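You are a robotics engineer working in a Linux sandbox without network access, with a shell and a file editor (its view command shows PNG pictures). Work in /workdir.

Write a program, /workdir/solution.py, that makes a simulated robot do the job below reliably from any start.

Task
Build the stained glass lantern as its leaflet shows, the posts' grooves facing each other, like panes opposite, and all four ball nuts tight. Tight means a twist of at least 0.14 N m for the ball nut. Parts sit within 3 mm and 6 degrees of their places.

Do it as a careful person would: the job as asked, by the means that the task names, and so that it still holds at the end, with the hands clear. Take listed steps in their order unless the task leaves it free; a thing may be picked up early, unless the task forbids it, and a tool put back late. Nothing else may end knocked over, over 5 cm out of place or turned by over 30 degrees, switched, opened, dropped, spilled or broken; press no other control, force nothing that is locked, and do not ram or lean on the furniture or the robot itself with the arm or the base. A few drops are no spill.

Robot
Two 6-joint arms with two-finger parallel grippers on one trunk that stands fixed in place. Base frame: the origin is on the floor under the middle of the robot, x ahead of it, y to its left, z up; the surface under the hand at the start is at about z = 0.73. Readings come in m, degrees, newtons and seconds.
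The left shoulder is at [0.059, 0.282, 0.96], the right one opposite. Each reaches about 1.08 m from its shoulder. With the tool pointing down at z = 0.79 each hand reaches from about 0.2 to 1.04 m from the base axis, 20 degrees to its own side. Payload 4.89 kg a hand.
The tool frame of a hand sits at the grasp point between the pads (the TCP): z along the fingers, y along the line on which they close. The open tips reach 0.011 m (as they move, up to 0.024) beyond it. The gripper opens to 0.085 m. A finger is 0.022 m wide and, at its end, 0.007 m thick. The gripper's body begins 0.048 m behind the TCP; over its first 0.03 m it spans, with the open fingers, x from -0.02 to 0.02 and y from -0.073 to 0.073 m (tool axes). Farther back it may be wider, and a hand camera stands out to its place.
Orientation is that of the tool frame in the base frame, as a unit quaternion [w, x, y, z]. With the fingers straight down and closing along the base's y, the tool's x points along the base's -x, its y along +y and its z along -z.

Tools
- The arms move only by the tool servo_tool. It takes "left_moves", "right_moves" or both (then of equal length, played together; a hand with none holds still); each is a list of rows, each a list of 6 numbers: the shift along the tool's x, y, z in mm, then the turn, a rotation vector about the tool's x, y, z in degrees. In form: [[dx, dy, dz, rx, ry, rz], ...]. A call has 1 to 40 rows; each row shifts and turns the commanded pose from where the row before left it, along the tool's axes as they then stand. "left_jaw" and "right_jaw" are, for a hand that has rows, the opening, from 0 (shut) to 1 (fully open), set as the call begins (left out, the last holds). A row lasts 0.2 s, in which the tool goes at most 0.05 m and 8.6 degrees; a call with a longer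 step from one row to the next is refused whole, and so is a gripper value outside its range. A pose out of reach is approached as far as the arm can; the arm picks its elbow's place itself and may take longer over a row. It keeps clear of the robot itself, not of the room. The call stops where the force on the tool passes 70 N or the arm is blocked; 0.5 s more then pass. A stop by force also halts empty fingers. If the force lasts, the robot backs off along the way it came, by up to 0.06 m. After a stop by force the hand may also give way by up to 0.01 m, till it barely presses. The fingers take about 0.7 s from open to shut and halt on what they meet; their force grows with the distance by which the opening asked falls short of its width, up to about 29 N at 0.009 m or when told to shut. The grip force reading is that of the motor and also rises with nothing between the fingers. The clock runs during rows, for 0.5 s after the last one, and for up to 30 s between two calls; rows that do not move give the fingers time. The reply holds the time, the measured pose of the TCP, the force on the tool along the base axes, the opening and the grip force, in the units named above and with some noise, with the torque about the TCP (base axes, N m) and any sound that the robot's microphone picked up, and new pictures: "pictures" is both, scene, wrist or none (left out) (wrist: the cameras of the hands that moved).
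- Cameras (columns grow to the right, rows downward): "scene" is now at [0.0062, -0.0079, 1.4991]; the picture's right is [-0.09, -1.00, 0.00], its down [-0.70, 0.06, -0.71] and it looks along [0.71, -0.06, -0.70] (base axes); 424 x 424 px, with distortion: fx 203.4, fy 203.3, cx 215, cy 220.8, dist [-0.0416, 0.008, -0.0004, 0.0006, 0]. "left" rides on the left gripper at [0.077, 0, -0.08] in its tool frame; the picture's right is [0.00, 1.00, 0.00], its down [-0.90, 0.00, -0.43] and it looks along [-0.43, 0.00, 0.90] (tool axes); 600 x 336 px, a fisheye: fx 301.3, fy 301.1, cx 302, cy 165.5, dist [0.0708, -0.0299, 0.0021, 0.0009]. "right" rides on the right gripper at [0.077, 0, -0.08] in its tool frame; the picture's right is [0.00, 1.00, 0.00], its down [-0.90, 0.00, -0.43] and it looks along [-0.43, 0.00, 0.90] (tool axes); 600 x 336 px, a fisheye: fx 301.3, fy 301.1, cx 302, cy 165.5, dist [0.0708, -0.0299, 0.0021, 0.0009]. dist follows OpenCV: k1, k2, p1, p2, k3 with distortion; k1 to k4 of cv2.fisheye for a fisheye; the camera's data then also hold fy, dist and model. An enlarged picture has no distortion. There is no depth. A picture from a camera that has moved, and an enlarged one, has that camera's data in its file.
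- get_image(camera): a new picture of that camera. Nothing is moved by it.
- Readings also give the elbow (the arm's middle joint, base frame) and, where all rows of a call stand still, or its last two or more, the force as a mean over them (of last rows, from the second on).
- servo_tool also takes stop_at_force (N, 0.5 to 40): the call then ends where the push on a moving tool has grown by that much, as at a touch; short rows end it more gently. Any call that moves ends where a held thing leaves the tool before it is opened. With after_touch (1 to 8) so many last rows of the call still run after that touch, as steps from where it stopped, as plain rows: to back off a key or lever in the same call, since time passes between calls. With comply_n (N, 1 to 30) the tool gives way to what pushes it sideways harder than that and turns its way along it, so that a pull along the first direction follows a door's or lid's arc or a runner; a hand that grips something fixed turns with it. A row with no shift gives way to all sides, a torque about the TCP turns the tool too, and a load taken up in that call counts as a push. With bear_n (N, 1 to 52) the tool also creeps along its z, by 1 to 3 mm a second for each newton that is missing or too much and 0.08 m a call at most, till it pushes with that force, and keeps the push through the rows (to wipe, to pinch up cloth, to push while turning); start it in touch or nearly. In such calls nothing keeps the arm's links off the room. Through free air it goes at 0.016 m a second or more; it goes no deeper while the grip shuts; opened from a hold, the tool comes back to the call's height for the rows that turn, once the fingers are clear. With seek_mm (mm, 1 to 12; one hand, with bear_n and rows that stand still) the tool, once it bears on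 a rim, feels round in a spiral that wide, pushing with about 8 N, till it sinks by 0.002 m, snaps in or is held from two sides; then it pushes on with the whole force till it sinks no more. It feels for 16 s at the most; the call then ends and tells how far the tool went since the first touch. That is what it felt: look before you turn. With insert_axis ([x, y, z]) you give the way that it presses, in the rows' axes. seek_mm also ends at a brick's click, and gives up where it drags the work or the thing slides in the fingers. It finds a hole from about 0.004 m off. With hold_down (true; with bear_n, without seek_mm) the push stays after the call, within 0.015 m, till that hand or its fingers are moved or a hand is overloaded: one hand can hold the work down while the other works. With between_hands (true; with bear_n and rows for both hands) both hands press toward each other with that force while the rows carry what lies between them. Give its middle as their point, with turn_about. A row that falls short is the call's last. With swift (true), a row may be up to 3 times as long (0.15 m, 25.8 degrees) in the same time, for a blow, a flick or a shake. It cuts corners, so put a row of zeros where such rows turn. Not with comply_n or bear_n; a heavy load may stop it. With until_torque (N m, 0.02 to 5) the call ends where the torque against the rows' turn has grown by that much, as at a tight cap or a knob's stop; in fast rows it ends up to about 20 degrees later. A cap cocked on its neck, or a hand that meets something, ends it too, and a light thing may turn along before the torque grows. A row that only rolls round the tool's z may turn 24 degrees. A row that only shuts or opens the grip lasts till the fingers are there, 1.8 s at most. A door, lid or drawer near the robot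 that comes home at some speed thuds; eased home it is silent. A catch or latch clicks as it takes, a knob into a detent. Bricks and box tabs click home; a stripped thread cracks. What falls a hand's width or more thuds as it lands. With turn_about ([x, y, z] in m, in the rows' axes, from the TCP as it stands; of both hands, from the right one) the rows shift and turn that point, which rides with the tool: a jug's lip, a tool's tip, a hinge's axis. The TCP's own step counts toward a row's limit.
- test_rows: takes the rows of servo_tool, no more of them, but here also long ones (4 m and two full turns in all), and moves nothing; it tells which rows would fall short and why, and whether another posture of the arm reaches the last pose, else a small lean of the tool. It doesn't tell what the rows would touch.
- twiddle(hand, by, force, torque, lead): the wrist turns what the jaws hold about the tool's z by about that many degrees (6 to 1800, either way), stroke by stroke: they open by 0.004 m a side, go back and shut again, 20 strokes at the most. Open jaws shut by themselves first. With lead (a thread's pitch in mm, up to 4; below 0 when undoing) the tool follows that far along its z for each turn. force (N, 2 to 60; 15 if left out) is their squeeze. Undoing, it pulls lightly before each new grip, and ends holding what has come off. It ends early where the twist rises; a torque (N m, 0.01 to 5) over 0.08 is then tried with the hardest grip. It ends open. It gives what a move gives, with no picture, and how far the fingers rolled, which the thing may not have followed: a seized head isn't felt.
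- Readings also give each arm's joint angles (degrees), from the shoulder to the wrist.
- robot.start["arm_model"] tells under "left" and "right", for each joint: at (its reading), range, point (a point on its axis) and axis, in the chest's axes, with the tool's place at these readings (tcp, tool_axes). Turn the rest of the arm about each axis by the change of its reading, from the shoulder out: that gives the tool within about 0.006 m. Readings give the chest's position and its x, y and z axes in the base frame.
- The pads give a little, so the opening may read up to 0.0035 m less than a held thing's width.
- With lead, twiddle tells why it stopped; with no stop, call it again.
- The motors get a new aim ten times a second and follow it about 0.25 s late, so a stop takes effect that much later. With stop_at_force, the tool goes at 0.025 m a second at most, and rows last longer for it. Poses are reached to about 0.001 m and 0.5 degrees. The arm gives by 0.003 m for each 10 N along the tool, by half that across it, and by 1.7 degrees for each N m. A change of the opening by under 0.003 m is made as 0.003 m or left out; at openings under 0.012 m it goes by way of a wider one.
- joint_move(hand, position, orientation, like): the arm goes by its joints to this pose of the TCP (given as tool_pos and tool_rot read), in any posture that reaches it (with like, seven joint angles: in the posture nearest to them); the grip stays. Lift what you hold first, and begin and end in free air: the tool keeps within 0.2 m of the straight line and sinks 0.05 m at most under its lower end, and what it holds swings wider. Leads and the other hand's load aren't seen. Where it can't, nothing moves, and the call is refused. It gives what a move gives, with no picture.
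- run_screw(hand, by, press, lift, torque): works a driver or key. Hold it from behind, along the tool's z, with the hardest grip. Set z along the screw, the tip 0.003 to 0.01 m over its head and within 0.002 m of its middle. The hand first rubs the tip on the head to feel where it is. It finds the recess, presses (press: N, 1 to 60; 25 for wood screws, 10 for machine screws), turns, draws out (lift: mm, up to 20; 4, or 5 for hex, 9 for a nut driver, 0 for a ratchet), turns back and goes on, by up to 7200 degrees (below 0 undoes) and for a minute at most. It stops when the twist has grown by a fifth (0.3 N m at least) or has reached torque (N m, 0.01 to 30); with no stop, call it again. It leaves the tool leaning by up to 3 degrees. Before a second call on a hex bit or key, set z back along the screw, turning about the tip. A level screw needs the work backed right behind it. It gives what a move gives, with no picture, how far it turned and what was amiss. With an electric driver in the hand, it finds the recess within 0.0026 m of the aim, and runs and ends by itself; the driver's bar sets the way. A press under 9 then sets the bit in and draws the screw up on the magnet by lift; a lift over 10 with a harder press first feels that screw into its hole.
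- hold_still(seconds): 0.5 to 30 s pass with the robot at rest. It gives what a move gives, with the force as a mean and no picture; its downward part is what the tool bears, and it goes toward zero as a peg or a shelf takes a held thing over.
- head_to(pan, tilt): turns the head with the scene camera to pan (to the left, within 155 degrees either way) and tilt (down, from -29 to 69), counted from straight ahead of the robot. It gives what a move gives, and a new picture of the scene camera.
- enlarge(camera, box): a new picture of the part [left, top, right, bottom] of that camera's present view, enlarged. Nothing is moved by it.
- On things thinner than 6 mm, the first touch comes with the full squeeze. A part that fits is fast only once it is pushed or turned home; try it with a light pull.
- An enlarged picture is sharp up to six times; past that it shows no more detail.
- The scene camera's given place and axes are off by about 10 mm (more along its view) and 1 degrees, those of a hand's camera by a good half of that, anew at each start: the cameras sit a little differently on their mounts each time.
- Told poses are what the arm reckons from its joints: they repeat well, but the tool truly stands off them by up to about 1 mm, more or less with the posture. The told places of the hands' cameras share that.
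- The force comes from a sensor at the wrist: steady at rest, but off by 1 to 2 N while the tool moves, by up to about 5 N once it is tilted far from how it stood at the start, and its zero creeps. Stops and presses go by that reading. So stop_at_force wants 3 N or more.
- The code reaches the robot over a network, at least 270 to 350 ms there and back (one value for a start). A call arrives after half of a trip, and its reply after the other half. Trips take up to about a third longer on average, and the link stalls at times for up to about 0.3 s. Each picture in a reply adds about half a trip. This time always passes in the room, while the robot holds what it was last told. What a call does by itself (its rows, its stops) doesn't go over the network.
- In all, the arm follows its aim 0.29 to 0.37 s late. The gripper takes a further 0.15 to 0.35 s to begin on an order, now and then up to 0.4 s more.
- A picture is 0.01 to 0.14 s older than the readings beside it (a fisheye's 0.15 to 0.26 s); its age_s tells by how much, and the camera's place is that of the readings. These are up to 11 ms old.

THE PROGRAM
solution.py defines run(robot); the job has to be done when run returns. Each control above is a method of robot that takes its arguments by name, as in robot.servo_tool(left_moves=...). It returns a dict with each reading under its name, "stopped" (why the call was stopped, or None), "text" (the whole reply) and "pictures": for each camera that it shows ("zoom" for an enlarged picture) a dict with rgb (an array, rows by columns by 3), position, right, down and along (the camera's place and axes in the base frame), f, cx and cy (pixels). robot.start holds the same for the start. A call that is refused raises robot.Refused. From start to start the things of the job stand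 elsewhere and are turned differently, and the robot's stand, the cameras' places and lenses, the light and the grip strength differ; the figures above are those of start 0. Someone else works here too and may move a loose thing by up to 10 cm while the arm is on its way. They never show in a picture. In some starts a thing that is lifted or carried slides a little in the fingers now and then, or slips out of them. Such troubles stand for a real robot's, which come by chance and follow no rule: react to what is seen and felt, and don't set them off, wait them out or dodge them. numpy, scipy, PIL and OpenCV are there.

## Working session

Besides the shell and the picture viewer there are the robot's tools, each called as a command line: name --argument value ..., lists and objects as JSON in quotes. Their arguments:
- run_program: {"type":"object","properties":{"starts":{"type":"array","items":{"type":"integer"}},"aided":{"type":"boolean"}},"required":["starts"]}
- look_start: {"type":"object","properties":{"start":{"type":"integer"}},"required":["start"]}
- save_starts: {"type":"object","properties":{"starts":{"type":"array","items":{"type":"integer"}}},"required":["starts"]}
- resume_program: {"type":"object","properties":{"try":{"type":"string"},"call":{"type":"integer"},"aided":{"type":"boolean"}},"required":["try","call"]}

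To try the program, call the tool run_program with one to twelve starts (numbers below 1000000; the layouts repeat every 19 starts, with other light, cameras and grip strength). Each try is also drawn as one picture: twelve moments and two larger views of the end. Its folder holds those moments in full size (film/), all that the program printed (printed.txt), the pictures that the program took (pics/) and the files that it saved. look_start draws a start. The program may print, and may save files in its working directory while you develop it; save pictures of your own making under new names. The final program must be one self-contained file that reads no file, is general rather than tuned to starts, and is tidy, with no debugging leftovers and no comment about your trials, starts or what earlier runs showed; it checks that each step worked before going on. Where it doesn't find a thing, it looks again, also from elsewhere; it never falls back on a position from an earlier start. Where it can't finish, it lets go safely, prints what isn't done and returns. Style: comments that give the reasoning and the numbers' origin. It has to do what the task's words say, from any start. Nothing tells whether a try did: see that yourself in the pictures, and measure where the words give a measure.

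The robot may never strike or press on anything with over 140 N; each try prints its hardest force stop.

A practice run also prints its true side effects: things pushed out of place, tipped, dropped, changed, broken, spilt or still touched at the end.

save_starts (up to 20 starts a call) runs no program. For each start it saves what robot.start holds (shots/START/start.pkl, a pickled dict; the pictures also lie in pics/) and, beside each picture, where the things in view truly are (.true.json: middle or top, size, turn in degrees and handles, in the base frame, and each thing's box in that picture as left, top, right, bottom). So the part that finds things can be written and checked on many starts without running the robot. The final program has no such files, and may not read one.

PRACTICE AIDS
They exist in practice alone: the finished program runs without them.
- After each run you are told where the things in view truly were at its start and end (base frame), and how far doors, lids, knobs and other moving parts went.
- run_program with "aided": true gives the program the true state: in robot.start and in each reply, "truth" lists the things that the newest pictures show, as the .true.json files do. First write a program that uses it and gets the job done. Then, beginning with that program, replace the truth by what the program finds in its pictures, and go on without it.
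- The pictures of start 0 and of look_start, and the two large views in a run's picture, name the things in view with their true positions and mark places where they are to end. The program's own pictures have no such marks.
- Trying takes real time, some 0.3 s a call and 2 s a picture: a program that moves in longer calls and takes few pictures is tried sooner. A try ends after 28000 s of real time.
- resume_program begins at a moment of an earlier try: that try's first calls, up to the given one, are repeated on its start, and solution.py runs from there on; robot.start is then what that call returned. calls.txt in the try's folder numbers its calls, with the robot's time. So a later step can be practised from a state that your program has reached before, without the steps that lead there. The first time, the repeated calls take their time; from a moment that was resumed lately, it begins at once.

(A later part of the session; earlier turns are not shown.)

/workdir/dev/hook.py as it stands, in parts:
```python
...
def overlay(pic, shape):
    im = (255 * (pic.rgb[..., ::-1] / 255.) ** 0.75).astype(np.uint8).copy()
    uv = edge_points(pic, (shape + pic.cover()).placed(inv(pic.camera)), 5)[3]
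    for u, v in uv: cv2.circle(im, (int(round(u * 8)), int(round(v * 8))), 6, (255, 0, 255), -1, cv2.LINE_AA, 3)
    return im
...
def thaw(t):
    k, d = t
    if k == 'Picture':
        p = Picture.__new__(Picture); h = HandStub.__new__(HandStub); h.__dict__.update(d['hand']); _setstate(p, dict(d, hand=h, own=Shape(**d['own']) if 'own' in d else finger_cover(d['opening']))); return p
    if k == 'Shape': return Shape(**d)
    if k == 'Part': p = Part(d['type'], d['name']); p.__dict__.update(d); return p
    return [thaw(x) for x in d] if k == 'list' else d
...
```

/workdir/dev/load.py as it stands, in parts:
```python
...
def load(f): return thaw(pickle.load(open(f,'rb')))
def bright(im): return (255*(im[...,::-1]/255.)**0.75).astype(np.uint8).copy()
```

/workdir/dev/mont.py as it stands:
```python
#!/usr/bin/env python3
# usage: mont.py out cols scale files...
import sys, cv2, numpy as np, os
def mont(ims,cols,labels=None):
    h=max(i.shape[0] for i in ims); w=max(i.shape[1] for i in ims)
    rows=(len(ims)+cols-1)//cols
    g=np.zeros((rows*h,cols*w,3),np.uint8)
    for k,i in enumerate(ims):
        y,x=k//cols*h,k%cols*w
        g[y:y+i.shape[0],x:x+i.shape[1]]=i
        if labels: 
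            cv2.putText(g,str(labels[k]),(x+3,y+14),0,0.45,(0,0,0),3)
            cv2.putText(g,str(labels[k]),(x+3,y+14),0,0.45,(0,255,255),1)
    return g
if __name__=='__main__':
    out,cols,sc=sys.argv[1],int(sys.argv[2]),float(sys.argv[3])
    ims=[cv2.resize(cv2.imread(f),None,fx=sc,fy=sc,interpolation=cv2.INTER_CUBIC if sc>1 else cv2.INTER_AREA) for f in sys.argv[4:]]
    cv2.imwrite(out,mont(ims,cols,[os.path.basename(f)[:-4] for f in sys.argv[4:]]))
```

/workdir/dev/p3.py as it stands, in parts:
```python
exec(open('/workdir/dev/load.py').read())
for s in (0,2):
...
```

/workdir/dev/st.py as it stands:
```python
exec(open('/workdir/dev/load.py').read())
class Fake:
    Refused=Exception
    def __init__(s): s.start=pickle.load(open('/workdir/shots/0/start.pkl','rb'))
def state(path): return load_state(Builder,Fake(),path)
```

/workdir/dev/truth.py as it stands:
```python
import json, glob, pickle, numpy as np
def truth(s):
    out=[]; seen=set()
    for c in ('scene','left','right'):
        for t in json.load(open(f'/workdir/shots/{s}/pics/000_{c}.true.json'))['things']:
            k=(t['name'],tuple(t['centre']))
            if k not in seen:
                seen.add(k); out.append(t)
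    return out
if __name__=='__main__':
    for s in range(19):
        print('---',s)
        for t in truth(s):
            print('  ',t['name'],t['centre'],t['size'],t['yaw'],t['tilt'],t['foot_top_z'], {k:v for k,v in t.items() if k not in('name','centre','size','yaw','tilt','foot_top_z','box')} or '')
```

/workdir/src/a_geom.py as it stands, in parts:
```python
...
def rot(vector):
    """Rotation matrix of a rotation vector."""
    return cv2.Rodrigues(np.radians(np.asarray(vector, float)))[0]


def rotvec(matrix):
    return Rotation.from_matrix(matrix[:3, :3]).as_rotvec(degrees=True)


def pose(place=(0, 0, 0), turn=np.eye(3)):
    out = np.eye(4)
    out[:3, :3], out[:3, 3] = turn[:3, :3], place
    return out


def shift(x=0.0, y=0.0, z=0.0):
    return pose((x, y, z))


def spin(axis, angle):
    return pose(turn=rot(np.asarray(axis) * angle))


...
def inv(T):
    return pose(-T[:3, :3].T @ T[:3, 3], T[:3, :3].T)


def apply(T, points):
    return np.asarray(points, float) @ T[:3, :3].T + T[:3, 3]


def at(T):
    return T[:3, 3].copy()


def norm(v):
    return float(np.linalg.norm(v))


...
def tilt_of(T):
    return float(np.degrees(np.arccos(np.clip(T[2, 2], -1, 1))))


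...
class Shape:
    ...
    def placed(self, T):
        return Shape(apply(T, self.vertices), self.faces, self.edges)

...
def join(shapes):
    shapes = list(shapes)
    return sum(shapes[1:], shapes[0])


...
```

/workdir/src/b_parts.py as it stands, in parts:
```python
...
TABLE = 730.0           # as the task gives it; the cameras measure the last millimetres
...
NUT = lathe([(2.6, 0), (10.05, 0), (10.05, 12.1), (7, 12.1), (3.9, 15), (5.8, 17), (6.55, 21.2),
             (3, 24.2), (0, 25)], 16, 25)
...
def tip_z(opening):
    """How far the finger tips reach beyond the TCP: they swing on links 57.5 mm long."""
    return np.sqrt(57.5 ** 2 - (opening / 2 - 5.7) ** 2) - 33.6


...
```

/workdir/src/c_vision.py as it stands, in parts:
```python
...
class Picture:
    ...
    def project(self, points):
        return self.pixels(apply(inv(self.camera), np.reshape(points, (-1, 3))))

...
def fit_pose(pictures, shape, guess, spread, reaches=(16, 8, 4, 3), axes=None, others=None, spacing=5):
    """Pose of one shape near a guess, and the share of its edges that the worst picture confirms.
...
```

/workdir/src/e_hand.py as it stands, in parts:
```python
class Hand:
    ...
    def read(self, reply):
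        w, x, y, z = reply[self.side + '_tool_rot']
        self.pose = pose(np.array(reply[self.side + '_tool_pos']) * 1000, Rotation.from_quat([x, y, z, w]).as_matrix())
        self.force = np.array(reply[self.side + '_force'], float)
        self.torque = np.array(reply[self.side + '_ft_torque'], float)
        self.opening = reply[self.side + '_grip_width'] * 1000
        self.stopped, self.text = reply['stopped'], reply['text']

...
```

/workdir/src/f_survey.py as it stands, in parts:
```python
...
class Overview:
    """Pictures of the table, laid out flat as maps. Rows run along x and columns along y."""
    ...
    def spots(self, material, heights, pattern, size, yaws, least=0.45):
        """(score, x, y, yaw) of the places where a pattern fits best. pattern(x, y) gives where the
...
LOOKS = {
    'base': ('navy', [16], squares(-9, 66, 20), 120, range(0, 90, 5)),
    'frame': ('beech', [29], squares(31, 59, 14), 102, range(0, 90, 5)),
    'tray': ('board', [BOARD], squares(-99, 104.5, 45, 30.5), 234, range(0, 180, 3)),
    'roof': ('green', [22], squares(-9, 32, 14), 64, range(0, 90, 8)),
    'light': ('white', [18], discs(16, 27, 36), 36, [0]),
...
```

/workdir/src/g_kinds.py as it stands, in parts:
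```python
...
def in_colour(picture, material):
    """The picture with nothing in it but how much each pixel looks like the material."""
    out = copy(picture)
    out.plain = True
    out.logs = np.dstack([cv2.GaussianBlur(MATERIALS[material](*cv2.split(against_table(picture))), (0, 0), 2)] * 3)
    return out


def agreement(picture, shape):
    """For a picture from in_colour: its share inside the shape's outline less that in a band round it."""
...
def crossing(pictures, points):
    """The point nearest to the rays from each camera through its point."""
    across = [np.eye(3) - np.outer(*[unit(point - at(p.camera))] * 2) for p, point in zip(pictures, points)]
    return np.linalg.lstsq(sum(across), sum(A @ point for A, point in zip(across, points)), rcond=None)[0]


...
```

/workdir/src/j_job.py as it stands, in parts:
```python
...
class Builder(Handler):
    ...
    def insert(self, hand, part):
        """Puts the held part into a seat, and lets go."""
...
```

View /workdir/view/a.jpg

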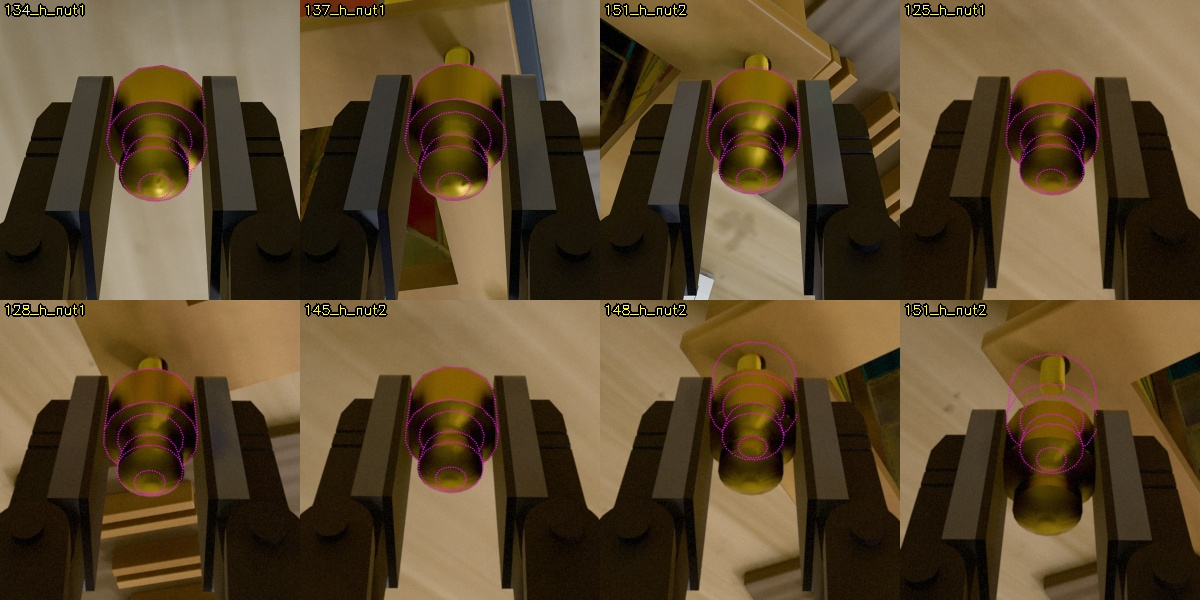

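```bash
cd /workdir && cat dev/load.py dev/ed.py dev/q1.py; cat > dev/n1.py <<'E'
exec(open('/workdir/dev/load.py').read())
import glob
from multiprocessing import Pool
def one(f):
    part,pic=thaw(pickle.load(open(f,'rb')))
    if tilt_of(pic.tool@part.held)>10 or part.width!=20: return None
    p=copy(pic); p.plain=True
    pads=pic.tool@shift(z=tip_z(20)-6)
    out=[]
    G=pic.tool@part.taken
    for z,sp,re in ((0,(0.3,0.5,1.5,0.3,1,0.01),(20,10,5,3)),(4,(0.3,0.5,1.5,0.3,1,0.01),(20,10,5,3))):
        T,q=fit_pose([p],NUT,pads@shift(z=z)@inv(pads)@G,sp,re,pads)
        H=inv(pic.tool)@T
        out.append('q %.2f %s %.1f'%(q,at(H)-at(part.taken),rotvec(H@inv(part.taken))[1]))
    return f.split('start')[1].replace('/data/',' ')[:14]+' | '.join(out)
fs=sorted(glob.glob('runs/018_*/data/*h_nut*.pkl'))
for r in Pool(8).map(one,fs[::2]):
    if r: print(r)
E
python dev/n1.py
```

```text
import glob,pickle,sys
for f in sorted(glob.glob('/workdir/src/[a-y]_*.py'))+['/workdir/dev/hook.py']: exec(compile(open(f).read(),f,'exec'))
sys.path.insert(0,'/workdir/dev')
from mont import mont
from truth import truth
def load(f): return thaw(pickle.load(open(f,'rb')))
def bright(im): return (255*(im[...,::-1]/255.)**0.75).astype(np.uint8).copy()
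def edit(name, *pairs):
    import glob
    p = glob.glob(f'/workdir/src/{name}_*.py')[0]; s = open(p).read()
    for old, new in zip(pairs[::2], pairs[1::2]):
        if isinstance(old, tuple):
            a = s.index(old[0]); b = s.index(old[1], a + 1) if old[1] else len(s); s = s[:a] + new + s[b:]
        else:
            assert s.count(old) == 1, (s.count(old), old); s = s.replace(old, new)
    open(p, 'w').write(s)
exec(open('/workdir/dev/st.py').read())
def why(h,T,opening,without=(),load=EMPTY):
    q=h.arm.joints(T)
    if not h.arm.allowed(q): return 'joints %s'%q
    own=moved_balls(T,hand_balls(round(opening))); links=h.arm.balls(q); out=[]
    for name in h.room.things:
        if h.room.things[name] and name not in without:
            rest=tuple(n for n in h.room.things if n!=name)
            out.append((round(h.room.gaps(own,rest).min(),1),name,'hand')); out.append((round(h.room.gaps(links,rest).min()-10,1),name,'links'))
    out.append((round(ball_gap(np.vstack([own[-8:],links]),h.other.parked)-25,1),'other','')) 
    return sorted(out)[:2]
19 122_h_nut1.q 0.66 [-0.18 -0.16  0.24] 0.5 | q 0.70 [-0.27 -0.2   0.37] 0.5
19 125_h_nut1.q 0.73 [-0.12 -0.16  0.04] 0.2 | q 0.47 [0.1  0.06 4.45] 0.2
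19 128_h_nut1.q 0.77 [-0.38 -0.05  0.71] -0.8 | q 0.42 [0.22 0.15 4.36] 0.4
19 137_h_nut2.q 0.72 [-0.38 -0.03  1.24] 0.0 | q 0.72 [-0.43 -0.03  1.33] 0.1
19 140_h_nut2.q 0.81 [-0.1   0.03  0.85] 0.8 | q 0.80 [-0.14  0.02  0.93] 0.9
19 143_h_nut2.q 0.81 [-0.42 -0.04  1.6 ] -0.8 | q 0.84 [-0.51 -0.04  1.81] -0.5
19 152_h_nut3.q 0.71 [-0.4   0.14  0.51] -1.0 | q 0.71 [-0.52  0.12  0.75] -0.8
19 155_h_nut3.q 0.75 [-0.28  0.13  0.45] -0.8 | q 0.49 [-0.04  0.12  5.08] -0.2
24 118_h_nut1.q 0.74 [ 0.06 -0.21  0.06] 0.3 | q 0.75 [ 0.   -0.2   0.18] 0.4
24 121_h_nut1.q 0.77 [ 0.22 -0.05  1.05] 0.2 | q 0.77 [ 0.13 -0.07  1.22] 0.4
24 133_h_nut2.q 0.72 [-0.15 -0.1   0.77] -0.1 | q 0.73 [-0.23 -0.09  0.88] -0.0
24 145_h_nut3.q 0.73 [ 0.24 -0.1   0.09] 0.3 | q 0.72 [ 0.13 -0.09  0.33] 0.6
24 148_h_nut3.q 0.76 [-0.14 -0.03  1.36] -0.8 | q 0.77 [-0.23 -0.03  1.55] -0.5
24 160_h_nut4.q 0.75 [ 0.5  -0.13 -0.78] 1.0 | q 0.65 [ 0.06 -0.02 -0.18] 0.4
30 114_h_nut1.q 0.57 [-0.32 -0.42  1.54] 0.7 | q 0.61 [-0.48 -0.42  1.66] 0.3
30 119_h_nut1.q 0.63 [-0.22 -0.02 -0.26] -0.9 | q 0.46 [-0.45  0.49  0.82] -1.2
30 131_h_nut2.q 0.69 [-0.26 -0.03  0.71] -0.2 | q 0.67 [-0.34 -0.03  0.81] -0.1
30 134_h_nut2.q 0.72 [-0.48  0.3   1.15] -1.7 | q 0.68 [-0.7   0.25  1.51] -1.3
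30 146_h_nut3.q 0.68 [-0.23  0.28  0.52] -0.6 | q 0.66 [-0.18  0.33  0.44] -0.7
30 158_h_nut4.q 0.67 [-0.49  0.15  0.93] -0.8 | q 0.69 [-0.67 -0.14  1.09] -0.9
30 161_h_nut4.q 0.70 [-0.69  0.06  1.21] -2.0 | q 0.71 [-0.81  0.15  1.42] -1.7
30 164_h_nut4.q 0.68 [-0.76  0.04  1.56] -2.3 | q 0.68 [-0.9   0.02  1.73] -2.3
30 167_h_nut4.q 0.71 [-0.57  0.01  1.51] -1.7 | q 0.71 [-0.7  -0.02  1.7 ] -1.7
30 170_h_nut4.q 0.67 [-0.59  0.01  1.55] -1.8 | q 0.66 [-0.67  0.02  1.65] -1.7
33 111_h_nut1.q 0.77 [ 0.09 -0.08  0.23] 0.5 | q 0.75 [-0.52 -0.16  1.1 ] -0.1
33 123_h_nut2.q 0.63 [-0.04 -0.53  0.26] -0.0 | q 0.52 [ 0.17 -0.55  2.45] 1.0
33 126_h_nut2.q 0.72 [-0.24 -0.19  3.92] -0.4 | q 0.74 [-0.37 -0.25  4.04] -0.4
33 129_h_nut2.q 0.37 [-0.09  0.03  1.55] -0.2 | q 0.62 [0.27 0.18 5.2 ] 0.6
33 155_h_nut4.q 0.79 [ 0.03 -0.46 -0.61] 1.1 | q 0.37 [-0.06 -0.49  3.23] 0.0
33 160_h_nut4.q 0.74 [ 0.07 -0.45 -0.6 ] 1.2 | q 0.32 [-0.2  -0.01  3.36] -0.1
33 163_h_nut4.q 0.42 [0.35 0.38 3.22] -0.3 | q 0.54 [-0.33  0.    4.33] -0.2
33 166_h_nut4.q 0.22 [0.13 0.25 2.1 ] 0.1 | q 0.63 [-0.23 -0.21  6.36] -0.7
33 169_h_nut4.q 0.20 [-0.1   0.26  1.09] -0.1 | q 0.57 [-0.12  0.14  6.71] -0.5
35 112_h_nut1.q 0.79 [-0.24  0.09  0.11] 0.7 | q 0.78 [-0.27  0.08  0.16] 0.7
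35 115_h_nut1.q 0.74 [ 0.1   0.15 -0.39] 0.9 | q 0.43 [0.05 0.15 3.37] 0.6
35 118_h_nut1.q 0.73 [ 0.13  0.15 -0.38] 1.1 | q 0.42 [-0.03  0.1   3.42] 0.6
35 121_h_nut1.q 0.70 [ 0.25  0.03 -0.52] 0.7 | q 0.41 [-0.02  0.26  3.5 ] 0.3
35 130_h_nut2.q 0.75 [0.22 0.05 0.42] 0.8 | q 0.72 [0.21 0.04 0.47] 1.0
35 133_h_nut2.q 0.41 [-0.04  0.18 -0.42] 0.1 | q 0.38 [-0.03  0.12  3.26] -0.0
35 136_h_nut2.q 0.38 [-0.04 -0.64 -1.11] -0.1 | q 0.40 [0.28 0.02 5.41] 0.3
35 158_h_nut4.q 0.60 [-0.26  0.59  0.78] -0.4 | q 0.60 [-0.45  0.57  0.98] -0.4
35 161_h_nut4.q 0.62 [-0.11  0.63  0.57] 0.4 | q 0.43 [-0.02  0.57  4.02] 0.2
35 164_h_nut4.q 0.66 [0.16 0.22 0.29] 0.8 | q 0.39 [-0.28  0.56  3.96] -0.4
35 183_h_nut3.q 0.47 [0.2  0.12 0.51] 0.2 | q 0.37 [-0.   -0.51  4.6 ] -0.1
35 186_h_nut3.q 0.53 [0.14 0.24 0.3 ] 0.0 | q 0.42 [0.27 0.1  4.04] 0.6
35 189_h_nut3.q 0.42 [0.   0.46 0.7 ] 0.1 | q 0.40 [-0.02  0.01  2.43] 0.1
35 192_h_nut3.q 0.47 [-0.08 -0.57 -0.81] 0.2 | q 0.31 [0.08 0.14 2.28] 0.2
35 195_h_nut3.q 0.42 [0.28 0.15 0.18] 0.4 | q 0.35 [-0.01  0.24  2.33] 0.0
35 198_h_nut3.q 0.40 [-0.11 -0.62  0.03] -0.4 | q 0.33 [-0.11  0.12  2.46] -0.0
35 201_h_nut3.q 0.39 [-0.15 -0.14 -0.89] -0.3 | q 0.35 [-0.03  0.72  2.23] 0.2
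35 204_h_nut3.q 0.50 [-0.3  -0.61 -0.69] -0.6 | q 0.39 [-0.14  0.23  2.38] -0.3
```

```bash
cd /workdir && cat > dev/n2.py <<'E'
exec(open('/workdir/dev/load.py').read())
ims=[];L=[]
for n in sys.argv[1:]:
    s,k=n.split(':'); f=glob.glob(f'runs/018_start{s}/data/{k}_*')[0]
    part,pic=load(f)
    p=copy(pic); p.plain=True
    im=overlay(p,NUT.placed(pic.tool@part.taken))
    c=pic.project(apply(pic.tool,(0,0,6)))[0].astype(int)
    ims.append(im[max(c[1]-230,0):c[1]+190,c[0]-170:c[0]+170]);L.append(n)
cv2.imwrite('view/a.jpg',mont(ims,4,L))
E
python dev/n2.py 35:130 35:133 35:136 35:183 35:192 33:163 33:166 30:164
```

```text
(no output)
```

View /workdir/view/a.jpg

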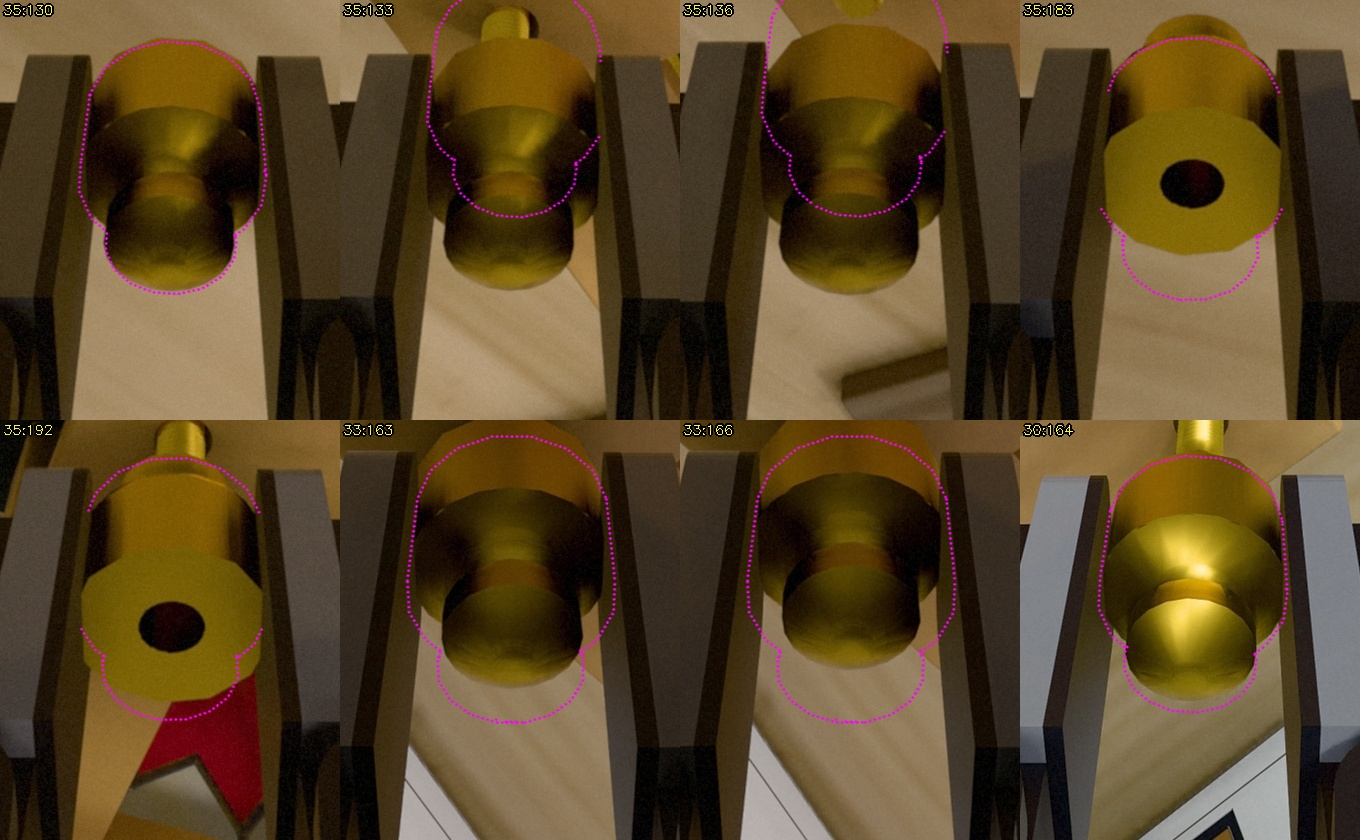

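```bash
cd /workdir && awk '/##### nut 2/{f=1} f' runs/018_start35/log.txt | grep -vE "^ (sink|aim|lantern|held|short)" | cut -c1-130 | sed -n 12,75p
```

```text
 twiddle 3.4 -24 ['fingers rolled: 0.0', 'strokes: 0', 'stopped: the jaws are shut, and hold nothing']
 twiddle 3.4 -24 ['fingers rolled: 0.0', 'strokes: 0', 'stopped: the jaws are shut, and hold nothing']
 twiddle 3.4 -24 ['fingers rolled: 0.0', 'strokes: 0', 'stopped: the jaws are shut, and hold nothing']
 twiddle 3.4 -24 ['fingers rolled: 0.0', 'strokes: 0', 'stopped: the jaws are shut, and hold nothing']
 follow nut 2 q 0.13 [0. 0. 0.] [0. 0. 0.]
 sits nut 2 q 0.13 [0. 0. 0.] [0. 0. 0.]
 follow nut 2 q 0.11 [0. 0. 0.] [0. 0. 0.]
 sits nut 2 q 0.11 [0. 0. 0.] [0. 0. 0.]
 follow nut 2 q 0.11 [0. 0. 0.] [0. 0. 0.]
 sits nut 2 q 0.11 [0. 0. 0.] [0. 0. 0.]
TROUBLE nut 2 the nut 2 is not seen in its seat [ 533.8  -98.  1044.6] yaw 45.11 tilt 173.99
##### nut 2
measure nut 2 [546.77 -87.26 869.92] yaw -4.88 tilt 0.47 q 0.00 moved [0. 0. 0.] 0.0s
 spot nut 2 False
 spot nut 2 False
 spot nut 2 False
TROUBLE nut 2 the right hand has no clear way [ 390.6 -281.8 1060. ] yaw -179.61 tilt 162.05
##### nut 3
measure nut 3 [ 486.13 -182.18  742.09] yaw 171.69 tilt 112.48 q 0.60 moved [10.13 -2.18  7.09] 0.2s
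measure nut 3 [ 470.49 -174.78  742.31] yaw 63.40 tilt 110.68 q 0.78 moved [-15.64   7.4    0.22] 0.2s
TROUBLE nut 3 neither hand can get at the nut 3 [ 479.9 -195.3  841. ] yaw 90.08 tilt 178.22
##### nut 3
measure nut 3 [ 470.77 -174.32  743.49] yaw 43.69 tilt 108.95 q 0.64 moved [0.28 0.46 1.18] 0.2s
measure nut 3 [ 470.38 -174.77  742.47] yaw 64.31 tilt 110.37 q 0.76 moved [-0.4  -0.45 -1.02] 0.2s
TROUBLE nut 3 neither hand can get at the nut 3 [ 475.9 -194.9  842.7] yaw 89.84 tilt 178.13
##### nut 4
measure nut 4 [ 480.9  -198.44  740.32] yaw -64.33 tilt 93.88 q 0.68 moved [6.9  5.56 5.32] 0.2s
 follow nut 4 q 0.74 [-0.32  0.16 -0.23] [-0.01 -0.05  0.68]
 close_on #780 nut 4 tool [ 474.8 -212.3  761.5] yaw -154.19 tilt 142.18 held [ 0.44  0.   -0.05] F [1.6 1.8 1.5] T [-320.  230.  
 lower #787 [334.54  55.95 738.39] yaw 40.10 tilt 0.14 tool [352.61  71.53 751.68] yaw -140.22 tilt 119.10
measure nut 4 [339.97  59.79 731.01] yaw -4.21 tilt 3.33 q 0.86 moved [5.45 3.85 0.6 ] 0.2s
 follow nut 4 q 0.88 [-0.22  0.09 -0.18] [-0.3  -0.04 -0.06]
 close_on #796 nut 4 tool [338.6  59.9 756.2] yaw 125.54 tilt 176.66 held [ 0.28  0.   -0.35] F [1.3 0.4 0.7] T [-60. 210.  10.] o
 roll 108.04330226282237
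 twiddle 5.1 147 ['fingers rolled: 940.0', 'strokes: 6']
 twiddle 3.9 147 ['fingers rolled: 900.0', 'strokes: 6']
 twiddle 2.9 7 ['fingers rolled: 304.0', 'strokes: 5', 'stopped: the twist at the wrist rose to the torque asked for']
 follow nut 4 q 0.72 [ 0.23 -0.32  1.91] [ 0.58 -0.76 -0.15]
 sits nut 4 q 0.72 [ 0.35 -0.2   1.9 ] [ 0.84 -0.45 -0.15]
== state nut 4 call 847
##### nut 2
measure nut 2 [546.77 -87.26 869.92] yaw -4.88 tilt 0.47 q 0.00 moved [0. 0. 0.] 0.0s
 spot nut 2 False
 spot nut 2 False
 spot nut 2 False
TROUBLE nut 2 the right hand has no clear way [ 390.9 -281.4 1061.1] yaw -179.74 tilt 161.70
##### nut 2
measure nut 2 [546.77 -87.26 869.92] yaw -4.88 tilt 0.47 q 0.00 moved [0. 0. 0.] 0.0s
 spot nut 2 False
 spot nut 2 False
 spot nut 2 False
TROUBLE nut 2 the right hand has no clear way [ 390.7 -281.8 1060.7] yaw -179.74 tilt 161.70
##### nut 3
measure nut 3 [ 483.14 -185.83  734.12] yaw 18.84 tilt 58.50 q 0.72 moved [ 12.76 -11.06  -8.35] 0.2s
 follow nut 3 q 0.64 [-1.13  0.31  0.02] [-0.07 -0.05  0.06]
 close_on #904 nut 3 tool [ 476.2 -179.4  759.9] yaw 149.14 tilt 168.15 held [-0.16  0.   -0.18] F [ 1.1 -0.8  0.8] T [120. 180.  
 lower #911 [334.89  55.55 734.58] yaw -39.94 tilt 0.26 tool [340.67  38.57 754.67] yaw 109.91 tilt 132.34
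measure nut 3 [337.29  50.19 742.24] yaw -1.71 tilt 2.54 q 0.83 moved [ 2.43 -5.36 11.83] 0.2s
 follow nut 3 q 0.78 [-0.27  0.25 -0.04] [0.13 0.03 0.05]
 close_on #925 nut 3 tool [335.3  50.8 767.7] yaw -161.31 tilt 177.40 held [-0.81  0.   -0.19] F [0.7 0.5 0.3] T [-90. 110.   0.] 
TROUBLE nut 3 the nut 3 does not go in [460.4 -66.6 919.2] yaw -174.50 tilt 179.66
##### nut 3
 lower #1161 [334.38  56.33 738.13] yaw 0.03 tilt 0.24 tool [333.31  55.74 756.79] yaw -160.00 tilt 179.90
measure nut 3 [334.41  56.34 730.41] yaw 0.03 tilt 0.00 q 0.00 moved [0. 0. 0.] 0.0s
```

```bash
cd /workdir && A=runs/018_start35/ov; ls $A | grep -E "nut3" | head -20 | tr '\n' ' '; python dev/mont.py view/a.jpg 4 0.5 $(ls $A/*_nut3* | grep -v -e _h_ -e _f_ | sed -n '3,4p;7,12p')
```

```text
173_nut3.jpg 174_nut3.jpg 175_nut3.jpg 176_nut3.jpg 177_nut3.jpg 178_nut3.jpg 179_nut3.jpg 180_nut3.jpg 226_nut3.jpg 227_nut3.jpg 228_f_nut3.jpg 229_h_nut3.jpg 230_nut3.jpg 231_nut3.jpg 232_f_nut3.jpg 233_h_nut3.jpg 235_h_nut3.jpg 236_h_nut3.jpg 238_h_nut3.jpg 239_h_nut3.jpg 
```

View /workdir/view/a.jpg

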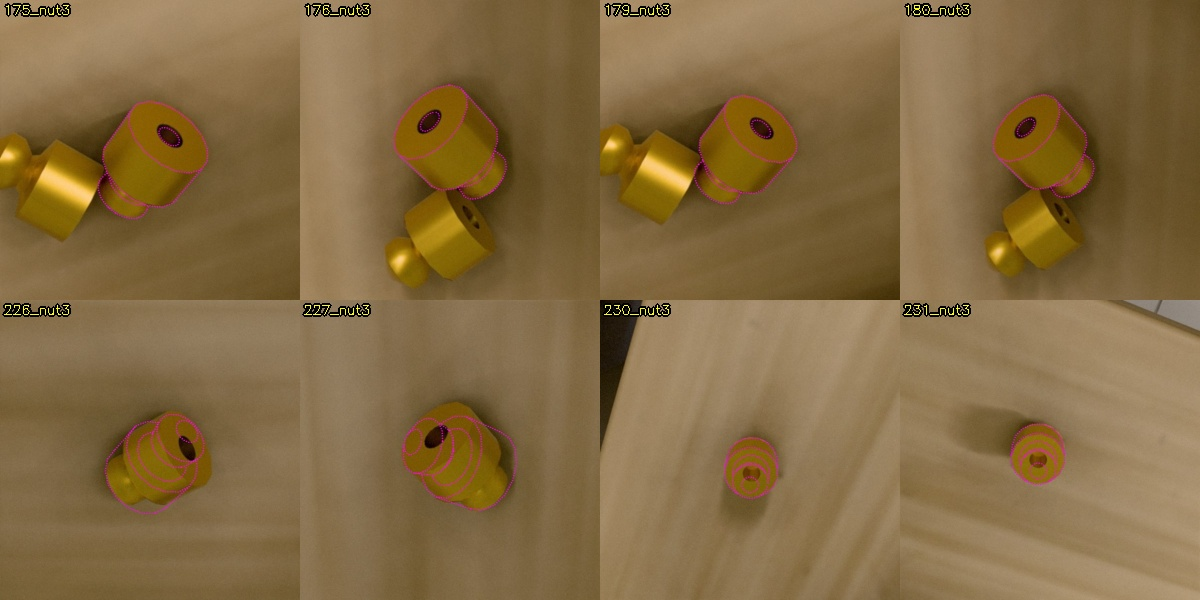

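```bash
cd /workdir && cat > dev/n3.py <<'E'
exec(open('/workdir/dev/load.py').read())
from multiprocessing import Pool
import os
os.environ['OMP_NUM_THREADS']='1'
cv2.setNumThreads(0)
def one(f):
    part,pictures,others=load(f)
    material, heights, pattern, size, yaws = LOOKS[part.type]
    near, kind, points, reach = apply(part.pose, part.kind.middle), part.kind, [], 40 if part.astray else 22
    for picture in pictures:
        view = Overview([picture], near, size + reach, 1.0)
        found = [s for s in view.spots(material, [near[2] - TABLE], pattern, size, yaws, 0.3) if norm(s[1:3] - near[:2]) < reach]
        if not found: return None
        points.append(np.r_[found[0][1:3], near[2]])
    middle = crossing(pictures, points)
    middle[2] = np.clip(middle[2], TABLE, near[2] + 2 * reach - 32)
    plain = [in_colour(p, material) for p in pictures]
    def score(T): return min(agreement(p, kind.skin.placed(T)) for p in plain)
    Rs=[np.eye(3),rot(Y*180)]+[rot(Z*w)@rot(Y*t) for t,s in ((90,20),(110,20),(65,30)) for w in range(0,360,s)]
    guesses = sorted((pose(middle - R @ kind.middle, R) for R in Rs), key=score, reverse=True)
    def turned(T): return T@shift(z=19)@spin(X,180)
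    G=guesses[:5]+[turned(T) for T in guesses[:2]]
    fits = [fit_pose(plain, kind.skin, T, (3, 3, 4, 10, 10, 10), (24, 12, 6), shift(*middle), others, 8)[0] for T in G]
    R=[]
    for T in fits:
        T2,q=fit_pose(pictures,NUT,T,(1,1,1,3,3,3),(6,4,3),shift(*apply(T,kind.middle)),others,4)
        R.append((score(T)+q,score(T),q,score(T2),T2,T))
    R.sort(key=lambda r:-r[0])
    b=R[0]; o=[r for r in R if r[4][:3,2]@b[4][:3,2]<0.8]
    low=lambda T: apply(T,NUT.vertices)[:,2].min()
    d=lambda r:'s%.2f q%.2f s2 %.2f tilt %3.0f/%3.0f low %.1f'%(r[1],r[2],r[3],tilt_of(r[5]),tilt_of(r[4]),low(r[4]))
    return f[5:8]+f.split('start')[1].replace('/data/',' ')[:7]+' '+d(b)+' | '+(d(o[0]) if o else ''), b[0]-(o[0][0] if o else 0), b
fs=sorted(glob.glob('runs/01[5-8]_*/data/*m_nut*.pkl'))
R=[r for r in Pool(8).map(one,fs) if r]
print(len(R))
for r in sorted(R,key=lambda r:r[1])[:22]: print(r[0])
print(np.sort([round(tilt_of(r[2][4])) for r in R]))
print(np.percentile([r[2][2] for r in R],[0,5,25,50,75,100]),np.percentile([r[2][1] for r in R],[0,5,25,50,75,100]))
E
python dev/n3.py
```

```text
111
01833 254_ s0.04 q0.18 s2 0.03 tilt  99/100 low 780.1 | s0.03 q0.19 s2 0.07 tilt 107/105 low 783.9
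01833 266_ s0.42 q0.33 s2 0.39 tilt  82/ 80 low 721.8 | s0.38 q0.35 s2 0.37 tilt  87/ 84 low 727.8
01833 257_ s0.47 q0.28 s2 0.47 tilt  60/ 63 low 766.9 | s0.45 q0.29 s2 0.46 tilt 122/122 low 767.4
01833 281_ s0.28 q0.39 s2 0.25 tilt  83/ 86 low 729.5 | s0.26 q0.40 s2 0.27 tilt 120/120 low 728.3
0160 140_m s0.83 q0.67 s2 0.83 tilt   1/  0 low 729.1 | s0.84 q0.66 s2 0.83 tilt 178/178 low 716.4
01833 275_ s0.00 q0.16 s2 0.00 tilt  87/ 86 low 780.6 | s0.01 q0.14 s2 0.01 tilt 109/110 low 778.8
0160 162_m s0.84 q0.64 s2 0.84 tilt 177/179 low 717.4 | s0.84 q0.62 s2 0.84 tilt   2/  0 low 729.9
01833 297_ s-0.08 q0.15 s2 -0.09 tilt 112/113 low 779.6 | s-0.09 q0.13 s2 -0.08 tilt 118/115 low 780.2
01833 248_ s0.46 q0.33 s2 0.45 tilt 168/166 low 720.1 | s0.46 q0.31 s2 0.45 tilt   4/  5 low 726.4
01833 256_ s0.05 q0.24 s2 0.04 tilt 110/108 low 717.6 | s-0.01 q0.26 s2 -0.00 tilt 108/110 low 717.6
01835 128_ s0.83 q0.72 s2 0.83 tilt 178/178 low 716.4 | s0.83 q0.67 s2 0.83 tilt   3/  1 low 729.1
01824 156_ s0.82 q0.75 s2 0.82 tilt 177/178 low 717.4 | s0.82 q0.71 s2 0.82 tilt   3/  1 low 729.8
01830 142_ s0.92 q0.77 s2 0.91 tilt 178/178 low 717.9 | s0.91 q0.72 s2 0.91 tilt   2/  1 low 730.6
01833 268_ s0.16 q0.29 s2 0.14 tilt  83/ 82 low 719.5 | s0.12 q0.28 s2 0.08 tilt 117/114 low 717.8
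01824 141_ s0.88 q0.76 s2 0.88 tilt 177/178 low 717.4 | s0.88 q0.70 s2 0.88 tilt   2/  1 low 729.9
01830 108_ s0.89 q0.74 s2 0.89 tilt 179/179 low 718.3 | s0.89 q0.67 s2 0.88 tilt   2/  0 low 730.9
01833 196_ s0.51 q0.38 s2 0.49 tilt 102/ 97 low 729.2 | s0.58 q0.24 s2 0.59 tilt  65/ 65 low 726.6
01824 129_ s0.83 q0.80 s2 0.84 tilt 176/178 low 717.5 | s0.84 q0.73 s2 0.83 tilt   2/  1 low 729.8
0151 098_m s0.90 q0.57 s2 0.90 tilt   2/  1 low 730.8 | s0.89 q0.51 s2 0.89 tilt 179/179 low 718.6
01833 245_ s0.35 q0.41 s2 0.36 tilt   3/  6 low 729.5 | s0.35 q0.34 s2 0.35 tilt 108/107 low 729.2
01833 252_ s0.39 q0.23 s2 0.39 tilt  91/ 93 low 735.7 | s0.29 q0.26 s2 0.31 tilt 100/103 low 730.4
01835 110_ s0.84 q0.76 s2 0.83 tilt 177/178 low 716.9 | s0.84 q0.69 s2 0.83 tilt   3/  1 low 729.6
[  0   1   1   6  58  63  68  80  82  85  86  86  86  86  86  88  88  88  88  88  88  88  88  88  88  88  88  88  88  89  89  89  89  90  90  90  90  90  90  90  90  90
  90  90  90  90  90  90  90  90  90  90  90  90  90  90  90  90  90  90  90  90  90  90  90  90  90  90  90  90  90  90  90  90  90  90  93  96  97 100 105 108 111 111
 111 111 113 116 161 166 178 178 178 178 178 178 178 178 178 178 178 178 178 178 178 178 178 178 179 179 179]
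[0.15 0.26 0.64 0.68 0.73 0.85] [-0.08  0.11  0.67  0.73  0.83  0.92]
```

```bash
cd /workdir && cat > dev/n4.py <<'E'
exec(open('/workdir/dev/load.py').read())
ims=[];L=[]
for n in sys.argv[1:]:
    s,k=n.split(':'); f=glob.glob(f'runs/018_start{s}/data/{k}_*')[0]
    part,pics,others=load(f)
    for p in pics[:1]: ims.append(cv2.resize(bright(p.rgb),(300,300),interpolation=cv2.INTER_AREA));L.append(n)
cv2.imwrite('view/a.jpg',mont(ims,4,L))
E
python dev/n4.py 33:196 33:245 33:248 33:252 33:257 33:266 33:281 33:297; grep -E "TROUBLE|^#####" runs/018_start33/log.txt | tail -42 | grep TROUBLE | cut -c1-100
```

```text
TROUBLE nut 2 the fingers are empty [ 590.8 -169.2  930.4] yaw 179.43 tilt 179.59
TROUBLE nut 2 the nut 2 was not recognised [ 551.1 -232.1  898.9] yaw 109.79 tilt 178.19
TROUBLE nut 3 neither hand can get at the nut 3 [ 728.3 -106.8  946.2] yaw 110.22 tilt 166.10
TROUBLE nut 3 neither hand can get at the nut 3 [ 728.5 -106.8  947.6] yaw 110.29 tilt 166.06
TROUBLE nut 4 the fingers are empty [ 674.6 -167.3  921.6] yaw -117.75 tilt 177.93
TROUBLE nut 4 the right hand has no clear way [ 394.4 -280.  1067.4] yaw 180.00 tilt 161.94
TROUBLE nut 2 the nut 2 was not recognised [ 680.3 -289.6  899.2] yaw -150.56 tilt 178.00
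TROUBLE nut 2 the right hand has no clear way [ 393.4 -281.3 1067. ] yaw -179.74 tilt 161.70
TROUBLE nut 3 neither hand can get at the nut 3 [ 729.3 -103.5  948. ] yaw 110.04 tilt 165.91
TROUBLE nut 3 neither hand can get at the nut 3 [ 728.5 -104.3  948. ] yaw 109.73 tilt 166.17
TROUBLE nut 4 it slipped out of the fingers [ 689.8 -171.9  946.9] yaw 117.53 tilt 165.70
TROUBLE nut 4 the nut 4 was not recognised [724.  -79.3 933.1] yaw 110.11 tilt 166.33
TROUBLE nut 2 the nut 2 was not recognised [723.6 -48.6 916.3] yaw 90.11 tilt 153.91
TROUBLE nut 2 the nut 2 was not recognised [ 639.4 -219.   955.7] yaw -149.73 tilt 178.15
TROUBLE nut 3 the nut 3 was not recognised [ 731.7 -117.6  946.1] yaw 109.86 tilt 165.97
TROUBLE nut 3 the nut 3 was not recognised [721.3 -82.4 915.4] yaw 109.76 tilt 154.15
TROUBLE nut 4 the nut 4 was not recognised [ 539.9 -231.1  899. ] yaw 89.84 tilt 177.89
TROUBLE nut 4 the nut 4 was not recognised [ 661.2 -250.9  881.9] yaw 90.24 tilt 165.78
TROUBLE nut 2 the nut 2 was not recognised [ 695.4 -270.2  884.9] yaw 110.14 tilt 157.75
```

View /workdir/view/a.jpg

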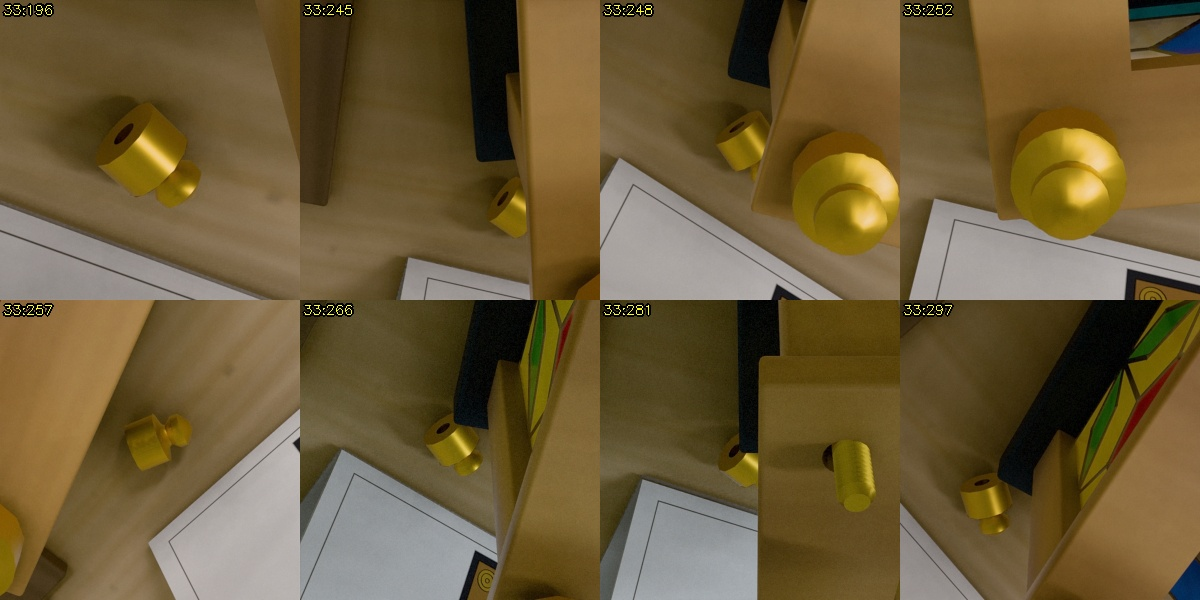

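```bash
cd /workdir && cat dev/truth.py dev/st.py; cat > dev/n5.py <<'E'
import sys; sys.path.insert(0,'dev')
from truth import truth
import numpy as np
np.set_printoptions(precision=0,suppress=True,linewidth=200)
t=truth(0); print(list(t.items())[0] if isinstance(t,dict) else t[0]); print(list(t))
E
python dev/n5.py | cut -c1-600
```

```text
import json, glob, pickle, numpy as np
def truth(s):
    out=[]; seen=set()
    for c in ('scene','left','right'):
        for t in json.load(open(f'/workdir/shots/{s}/pics/000_{c}.true.json'))['things']:
            k=(t['name'],tuple(t['centre']))
            if k not in seen:
                seen.add(k); out.append(t)
    return out
if __name__=='__main__':
    for s in range(19):
        print('---',s)
        for t in truth(s):
            print('  ',t['name'],t['centre'],t['size'],t['yaw'],t['tilt'],t['foot_top_z'], {k:v for k,v in t.items() if k not in('name','centre','size','yaw','tilt','foot_top_z','box')} or '')
exec(open('/workdir/dev/load.py').read())
class Fake:
    Refused=Exception
    def __init__(s): s.start=pickle.load(open('/workdir/shots/0/start.pkl','rb'))
def state(path): return load_state(Builder,Fake(),path)
{'name': 'lantern base', 'centre': [0.717, -0.031, 0.805], 'size': [0.132, 0.132, 0.15], 'yaw': -94.0, 'tilt': 0, 'foot_top_z': [0.73, 0.88], 'box': [196, 205, 223, 242]}
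[{'name': 'lantern base', 'centre': [0.717, -0.031, 0.805], 'size': [0.132, 0.132, 0.15], 'yaw': -94.0, 'tilt': 0, 'foot_top_z': [0.73, 0.88], 'box': [196, 205, 223, 242]}, {'name': 'candle dish', 'centre': [0.539, -0.066, 0.736], 'size': [0.046, 0.046, 0.012], 'yaw': 128.0, 'tilt': 0, 'foot_top_z': [0.73, 0.742], 'box': [215, 255, 225, 265]}, {'name': 'tea light', 'centre': [0.866, 0.027, 0.738], 'size': [0.038, 0.038, 0.017], 'yaw': -75.0, 'tilt': 0, 'foot_top_z': [0.73, 0.747], 'box': [195, 210, 200, 216]}, {'name': 'grooved corner post', 'centre': [0.602, 0.22, 0.795], 'size': [0.02, 0.02,
```

```bash
cd /workdir && cat > dev/n5.py <<'E'
import sys; sys.path.insert(0,'dev')
from truth import truth
import numpy as np
np.set_printoptions(precision=0,suppress=True,linewidth=200)
for s in range(19):
    t=truth(s); b=[x for x in t if 'base' in x['name']][0]; c=np.array(b['centre'])*1000; a=np.radians(b['yaw'])
    R=np.array([[np.cos(a),np.sin(a)],[-np.sin(a),np.cos(a)]])
    def gap(x): return np.linalg.norm(np.maximum(np.abs(R@(np.array(x['centre'][:2])*1000-c[:2]))-66,0))
    print(s,c[:2],'nuts',[(int(x['centre'][0]*1000),int(x['centre'][1]*1000),int(x['centre'][2]*1000),int(gap(x))) for x in t if 'nut' in x['name']],{x['name'][-5:]:int(gap(x)) for x in t if any(k in x['name'] for k in('dish','light','roof','frame')) and gap(x)<130})
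E
python dev/n5.py; grep -A2 -B3 " short" runs/018_start19/log.txt | grep -E "short|measure nut|TROUBLE" | tail -22 | cut -c1-120
```

```text
0 [717. -31.] nuts [(623, -256, 740, 165), (921, -243, 740, 201), (921, -89, 740, 141)] {' dish': 109, 'light': 78, 'frame': 111}
1 [707. -34.] nuts [(560, -4, 740, 78), (482, -308, 740, 280), (670, -368, 740, 253)] {'frame': 84}
2 [ 534. -121.] nuts [(664, -216, 740, 67), (730, -211, 740, 127), (408, -224, 740, 73)] {'frame': 129}
3 [840. -22.] nuts [(954, -403, 740, 315), (968, -364, 740, 279), (949, -31, 740, 43)] {'light': 44, 'frame': 118}
4 [605. -73.] nuts [(576, -401, 739, 263), (758, -360, 750, 235), (567, -189, 750, 52)] {' dish': 119, 'frame': 120}
5 [679. -20.] nuts [(829, -365, 740, 289), (541, -128, 740, 82), (873, -141, 740, 141)] {'light': 73, 'frame': 124, ' roof': 87}
6 [627. -76.] nuts [(802, -413, 750, 288), (739, -157, 740, 56), (466, -364, 740, 247)] {'light': 61}
7 [691. -58.] nuts [(683, -455, 740, 328), (614, -455, 740, 325), (470, -139, 740, 161)] {}
8 [833. -19.] nuts [(752, -189, 750, 113), (690, 16, 740, 80), (571, -73, 740, 187)] {' dish': 78, 'frame': 117}
9 [569. -41.] nuts [(423, -23, 740, 80), (721, -126, 740, 99), (720, -322, 740, 226)] {'frame': 89}
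10 [704. -19.] nuts [(603, -278, 740, 195), (896, -293, 750, 243), (568, -116, 740, 77)] {'light': 74, 'frame': 114}
11 [786.  -4.] nuts [(820, -369, 740, 298), (885, -358, 742, 288), (614, -306, 740, 259)] {'frame': 123, ' roof': 127}
12 [ 558. -157.] nuts [(693, -478, 740, 261), (403, -405, 740, 204), (397, -203, 740, 92)] {' dish': 124, 'frame': 81, ' roof': 129}
13 [433. -43.] nuts [(429, -339, 744, 230), (417, -204, 740, 95), (650, -383, 740, 312)] {' dish': 120, ' roof': 120}
14 [ 623. -115.] nuts [(578, -489, 740, 303), (752, -170, 740, 58), (468, -430, 740, 261)] {' dish': 94}
15 [754. -19.] nuts [(638, -157, 742, 91), (653, -294, 750, 219), (735, -152, 740, 68)] {' dish': 66, ' roof': 89}
16 [516. -33.] nuts [(698, -101, 740, 127), (763, -95, 740, 188), (471, -206, 740, 112)] {}
17 [548. -23.] nuts [(448, -397, 740, 302), (653, -379, 740, 301), (403, -241, 740, 168)] {' dish': 95, 'light': 100, 'frame': 128, ' roof': 63}
18 [596. -40.] nuts [(380, -157, 740, 167), (455, -38, 740, 72), (467, -253, 750, 156)] {'light': 118}
 short 0.0 (20, np.float64(8.085690304620687), 3.5) False
measure nut 2 [435.32 -63.21 731.89] yaw -1.86 tilt 4.14 q 0.90 moved [4.08 0.07 0.43] 0.2s
 short -0.2 (20, 0, 4) False
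measure nut 3 [ 626.79 -243.54  740.75] yaw -15.89 tilt 92.40 q 0.71 moved [2.79 8.46 5.75] 0.2s
 short -0.0 (20, np.float64(7.0851080109225055), 5) False
measure nut 3 [433.1  -63.36 731.65] yaw -4.23 tilt 2.74 q 0.91 moved [3.04 1.05 0.19] 0.2s
 short -0.7 (20, 0, 4) False
measure nut 4 [ 929.12 -232.58  739.57] yaw -32.27 tilt 87.90 q 0.66 moved [3.12 5.42 4.57] 0.2s
 short 5.4 (20, np.float64(7.729882153394257), 3.5) True
TROUBLE nut 4 the fingers met something at the nut 4 [ 918.8 -258.6  804.4] yaw -127.56 tilt 157.28
measure nut 4 [ 928.61 -232.46  740.5 ] yaw -34.61 tilt 88.71 q 0.67 moved [0.31 0.01 0.15] 0.2s
 short 4.3 (20, np.float64(7.880087929791388), 3.5) True
TROUBLE nut 4 the fingers met something at the nut 4 [ 918.3 -259.6  805.2] yaw -127.80 tilt 157.06
measure nut 4 [ 928.68 -232.11  740.71] yaw -35.98 tilt 91.05 q 0.67 moved [0.08 0.35 0.21] 0.2s
 short 5.7 (20, np.float64(7.600304051561257), 3.5) True
TROUBLE nut 4 the fingers met something at the nut 4 [ 909.8 -265.4  800.6] yaw -127.54 tilt 146.79
measure nut 4 [ 927.79 -230.78  743.43] yaw -39.68 tilt 96.25 q 0.65 moved [-0.89  1.33  2.71] 0.2s
 short 11.0 (20, np.float64(7.9882943149209575), 3.5) True
TROUBLE nut 4 the fingers met something at the nut 4 [ 904.4 -261.4  802.4] yaw -119.33 tilt 146.55
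measure nut 4 [ 928.34 -231.97  740.72] yaw -34.03 tilt 90.40 q 0.63 moved [ 0.06  0.41 -0.06] 0.2s
 short 4.6 (20, np.float64(13.300216700179735), 1.5) True
TROUBLE nut 4 the fingers met something at the nut 4 [ 909.4 -264.8  802.4] yaw -124.73 tilt 146.75
```

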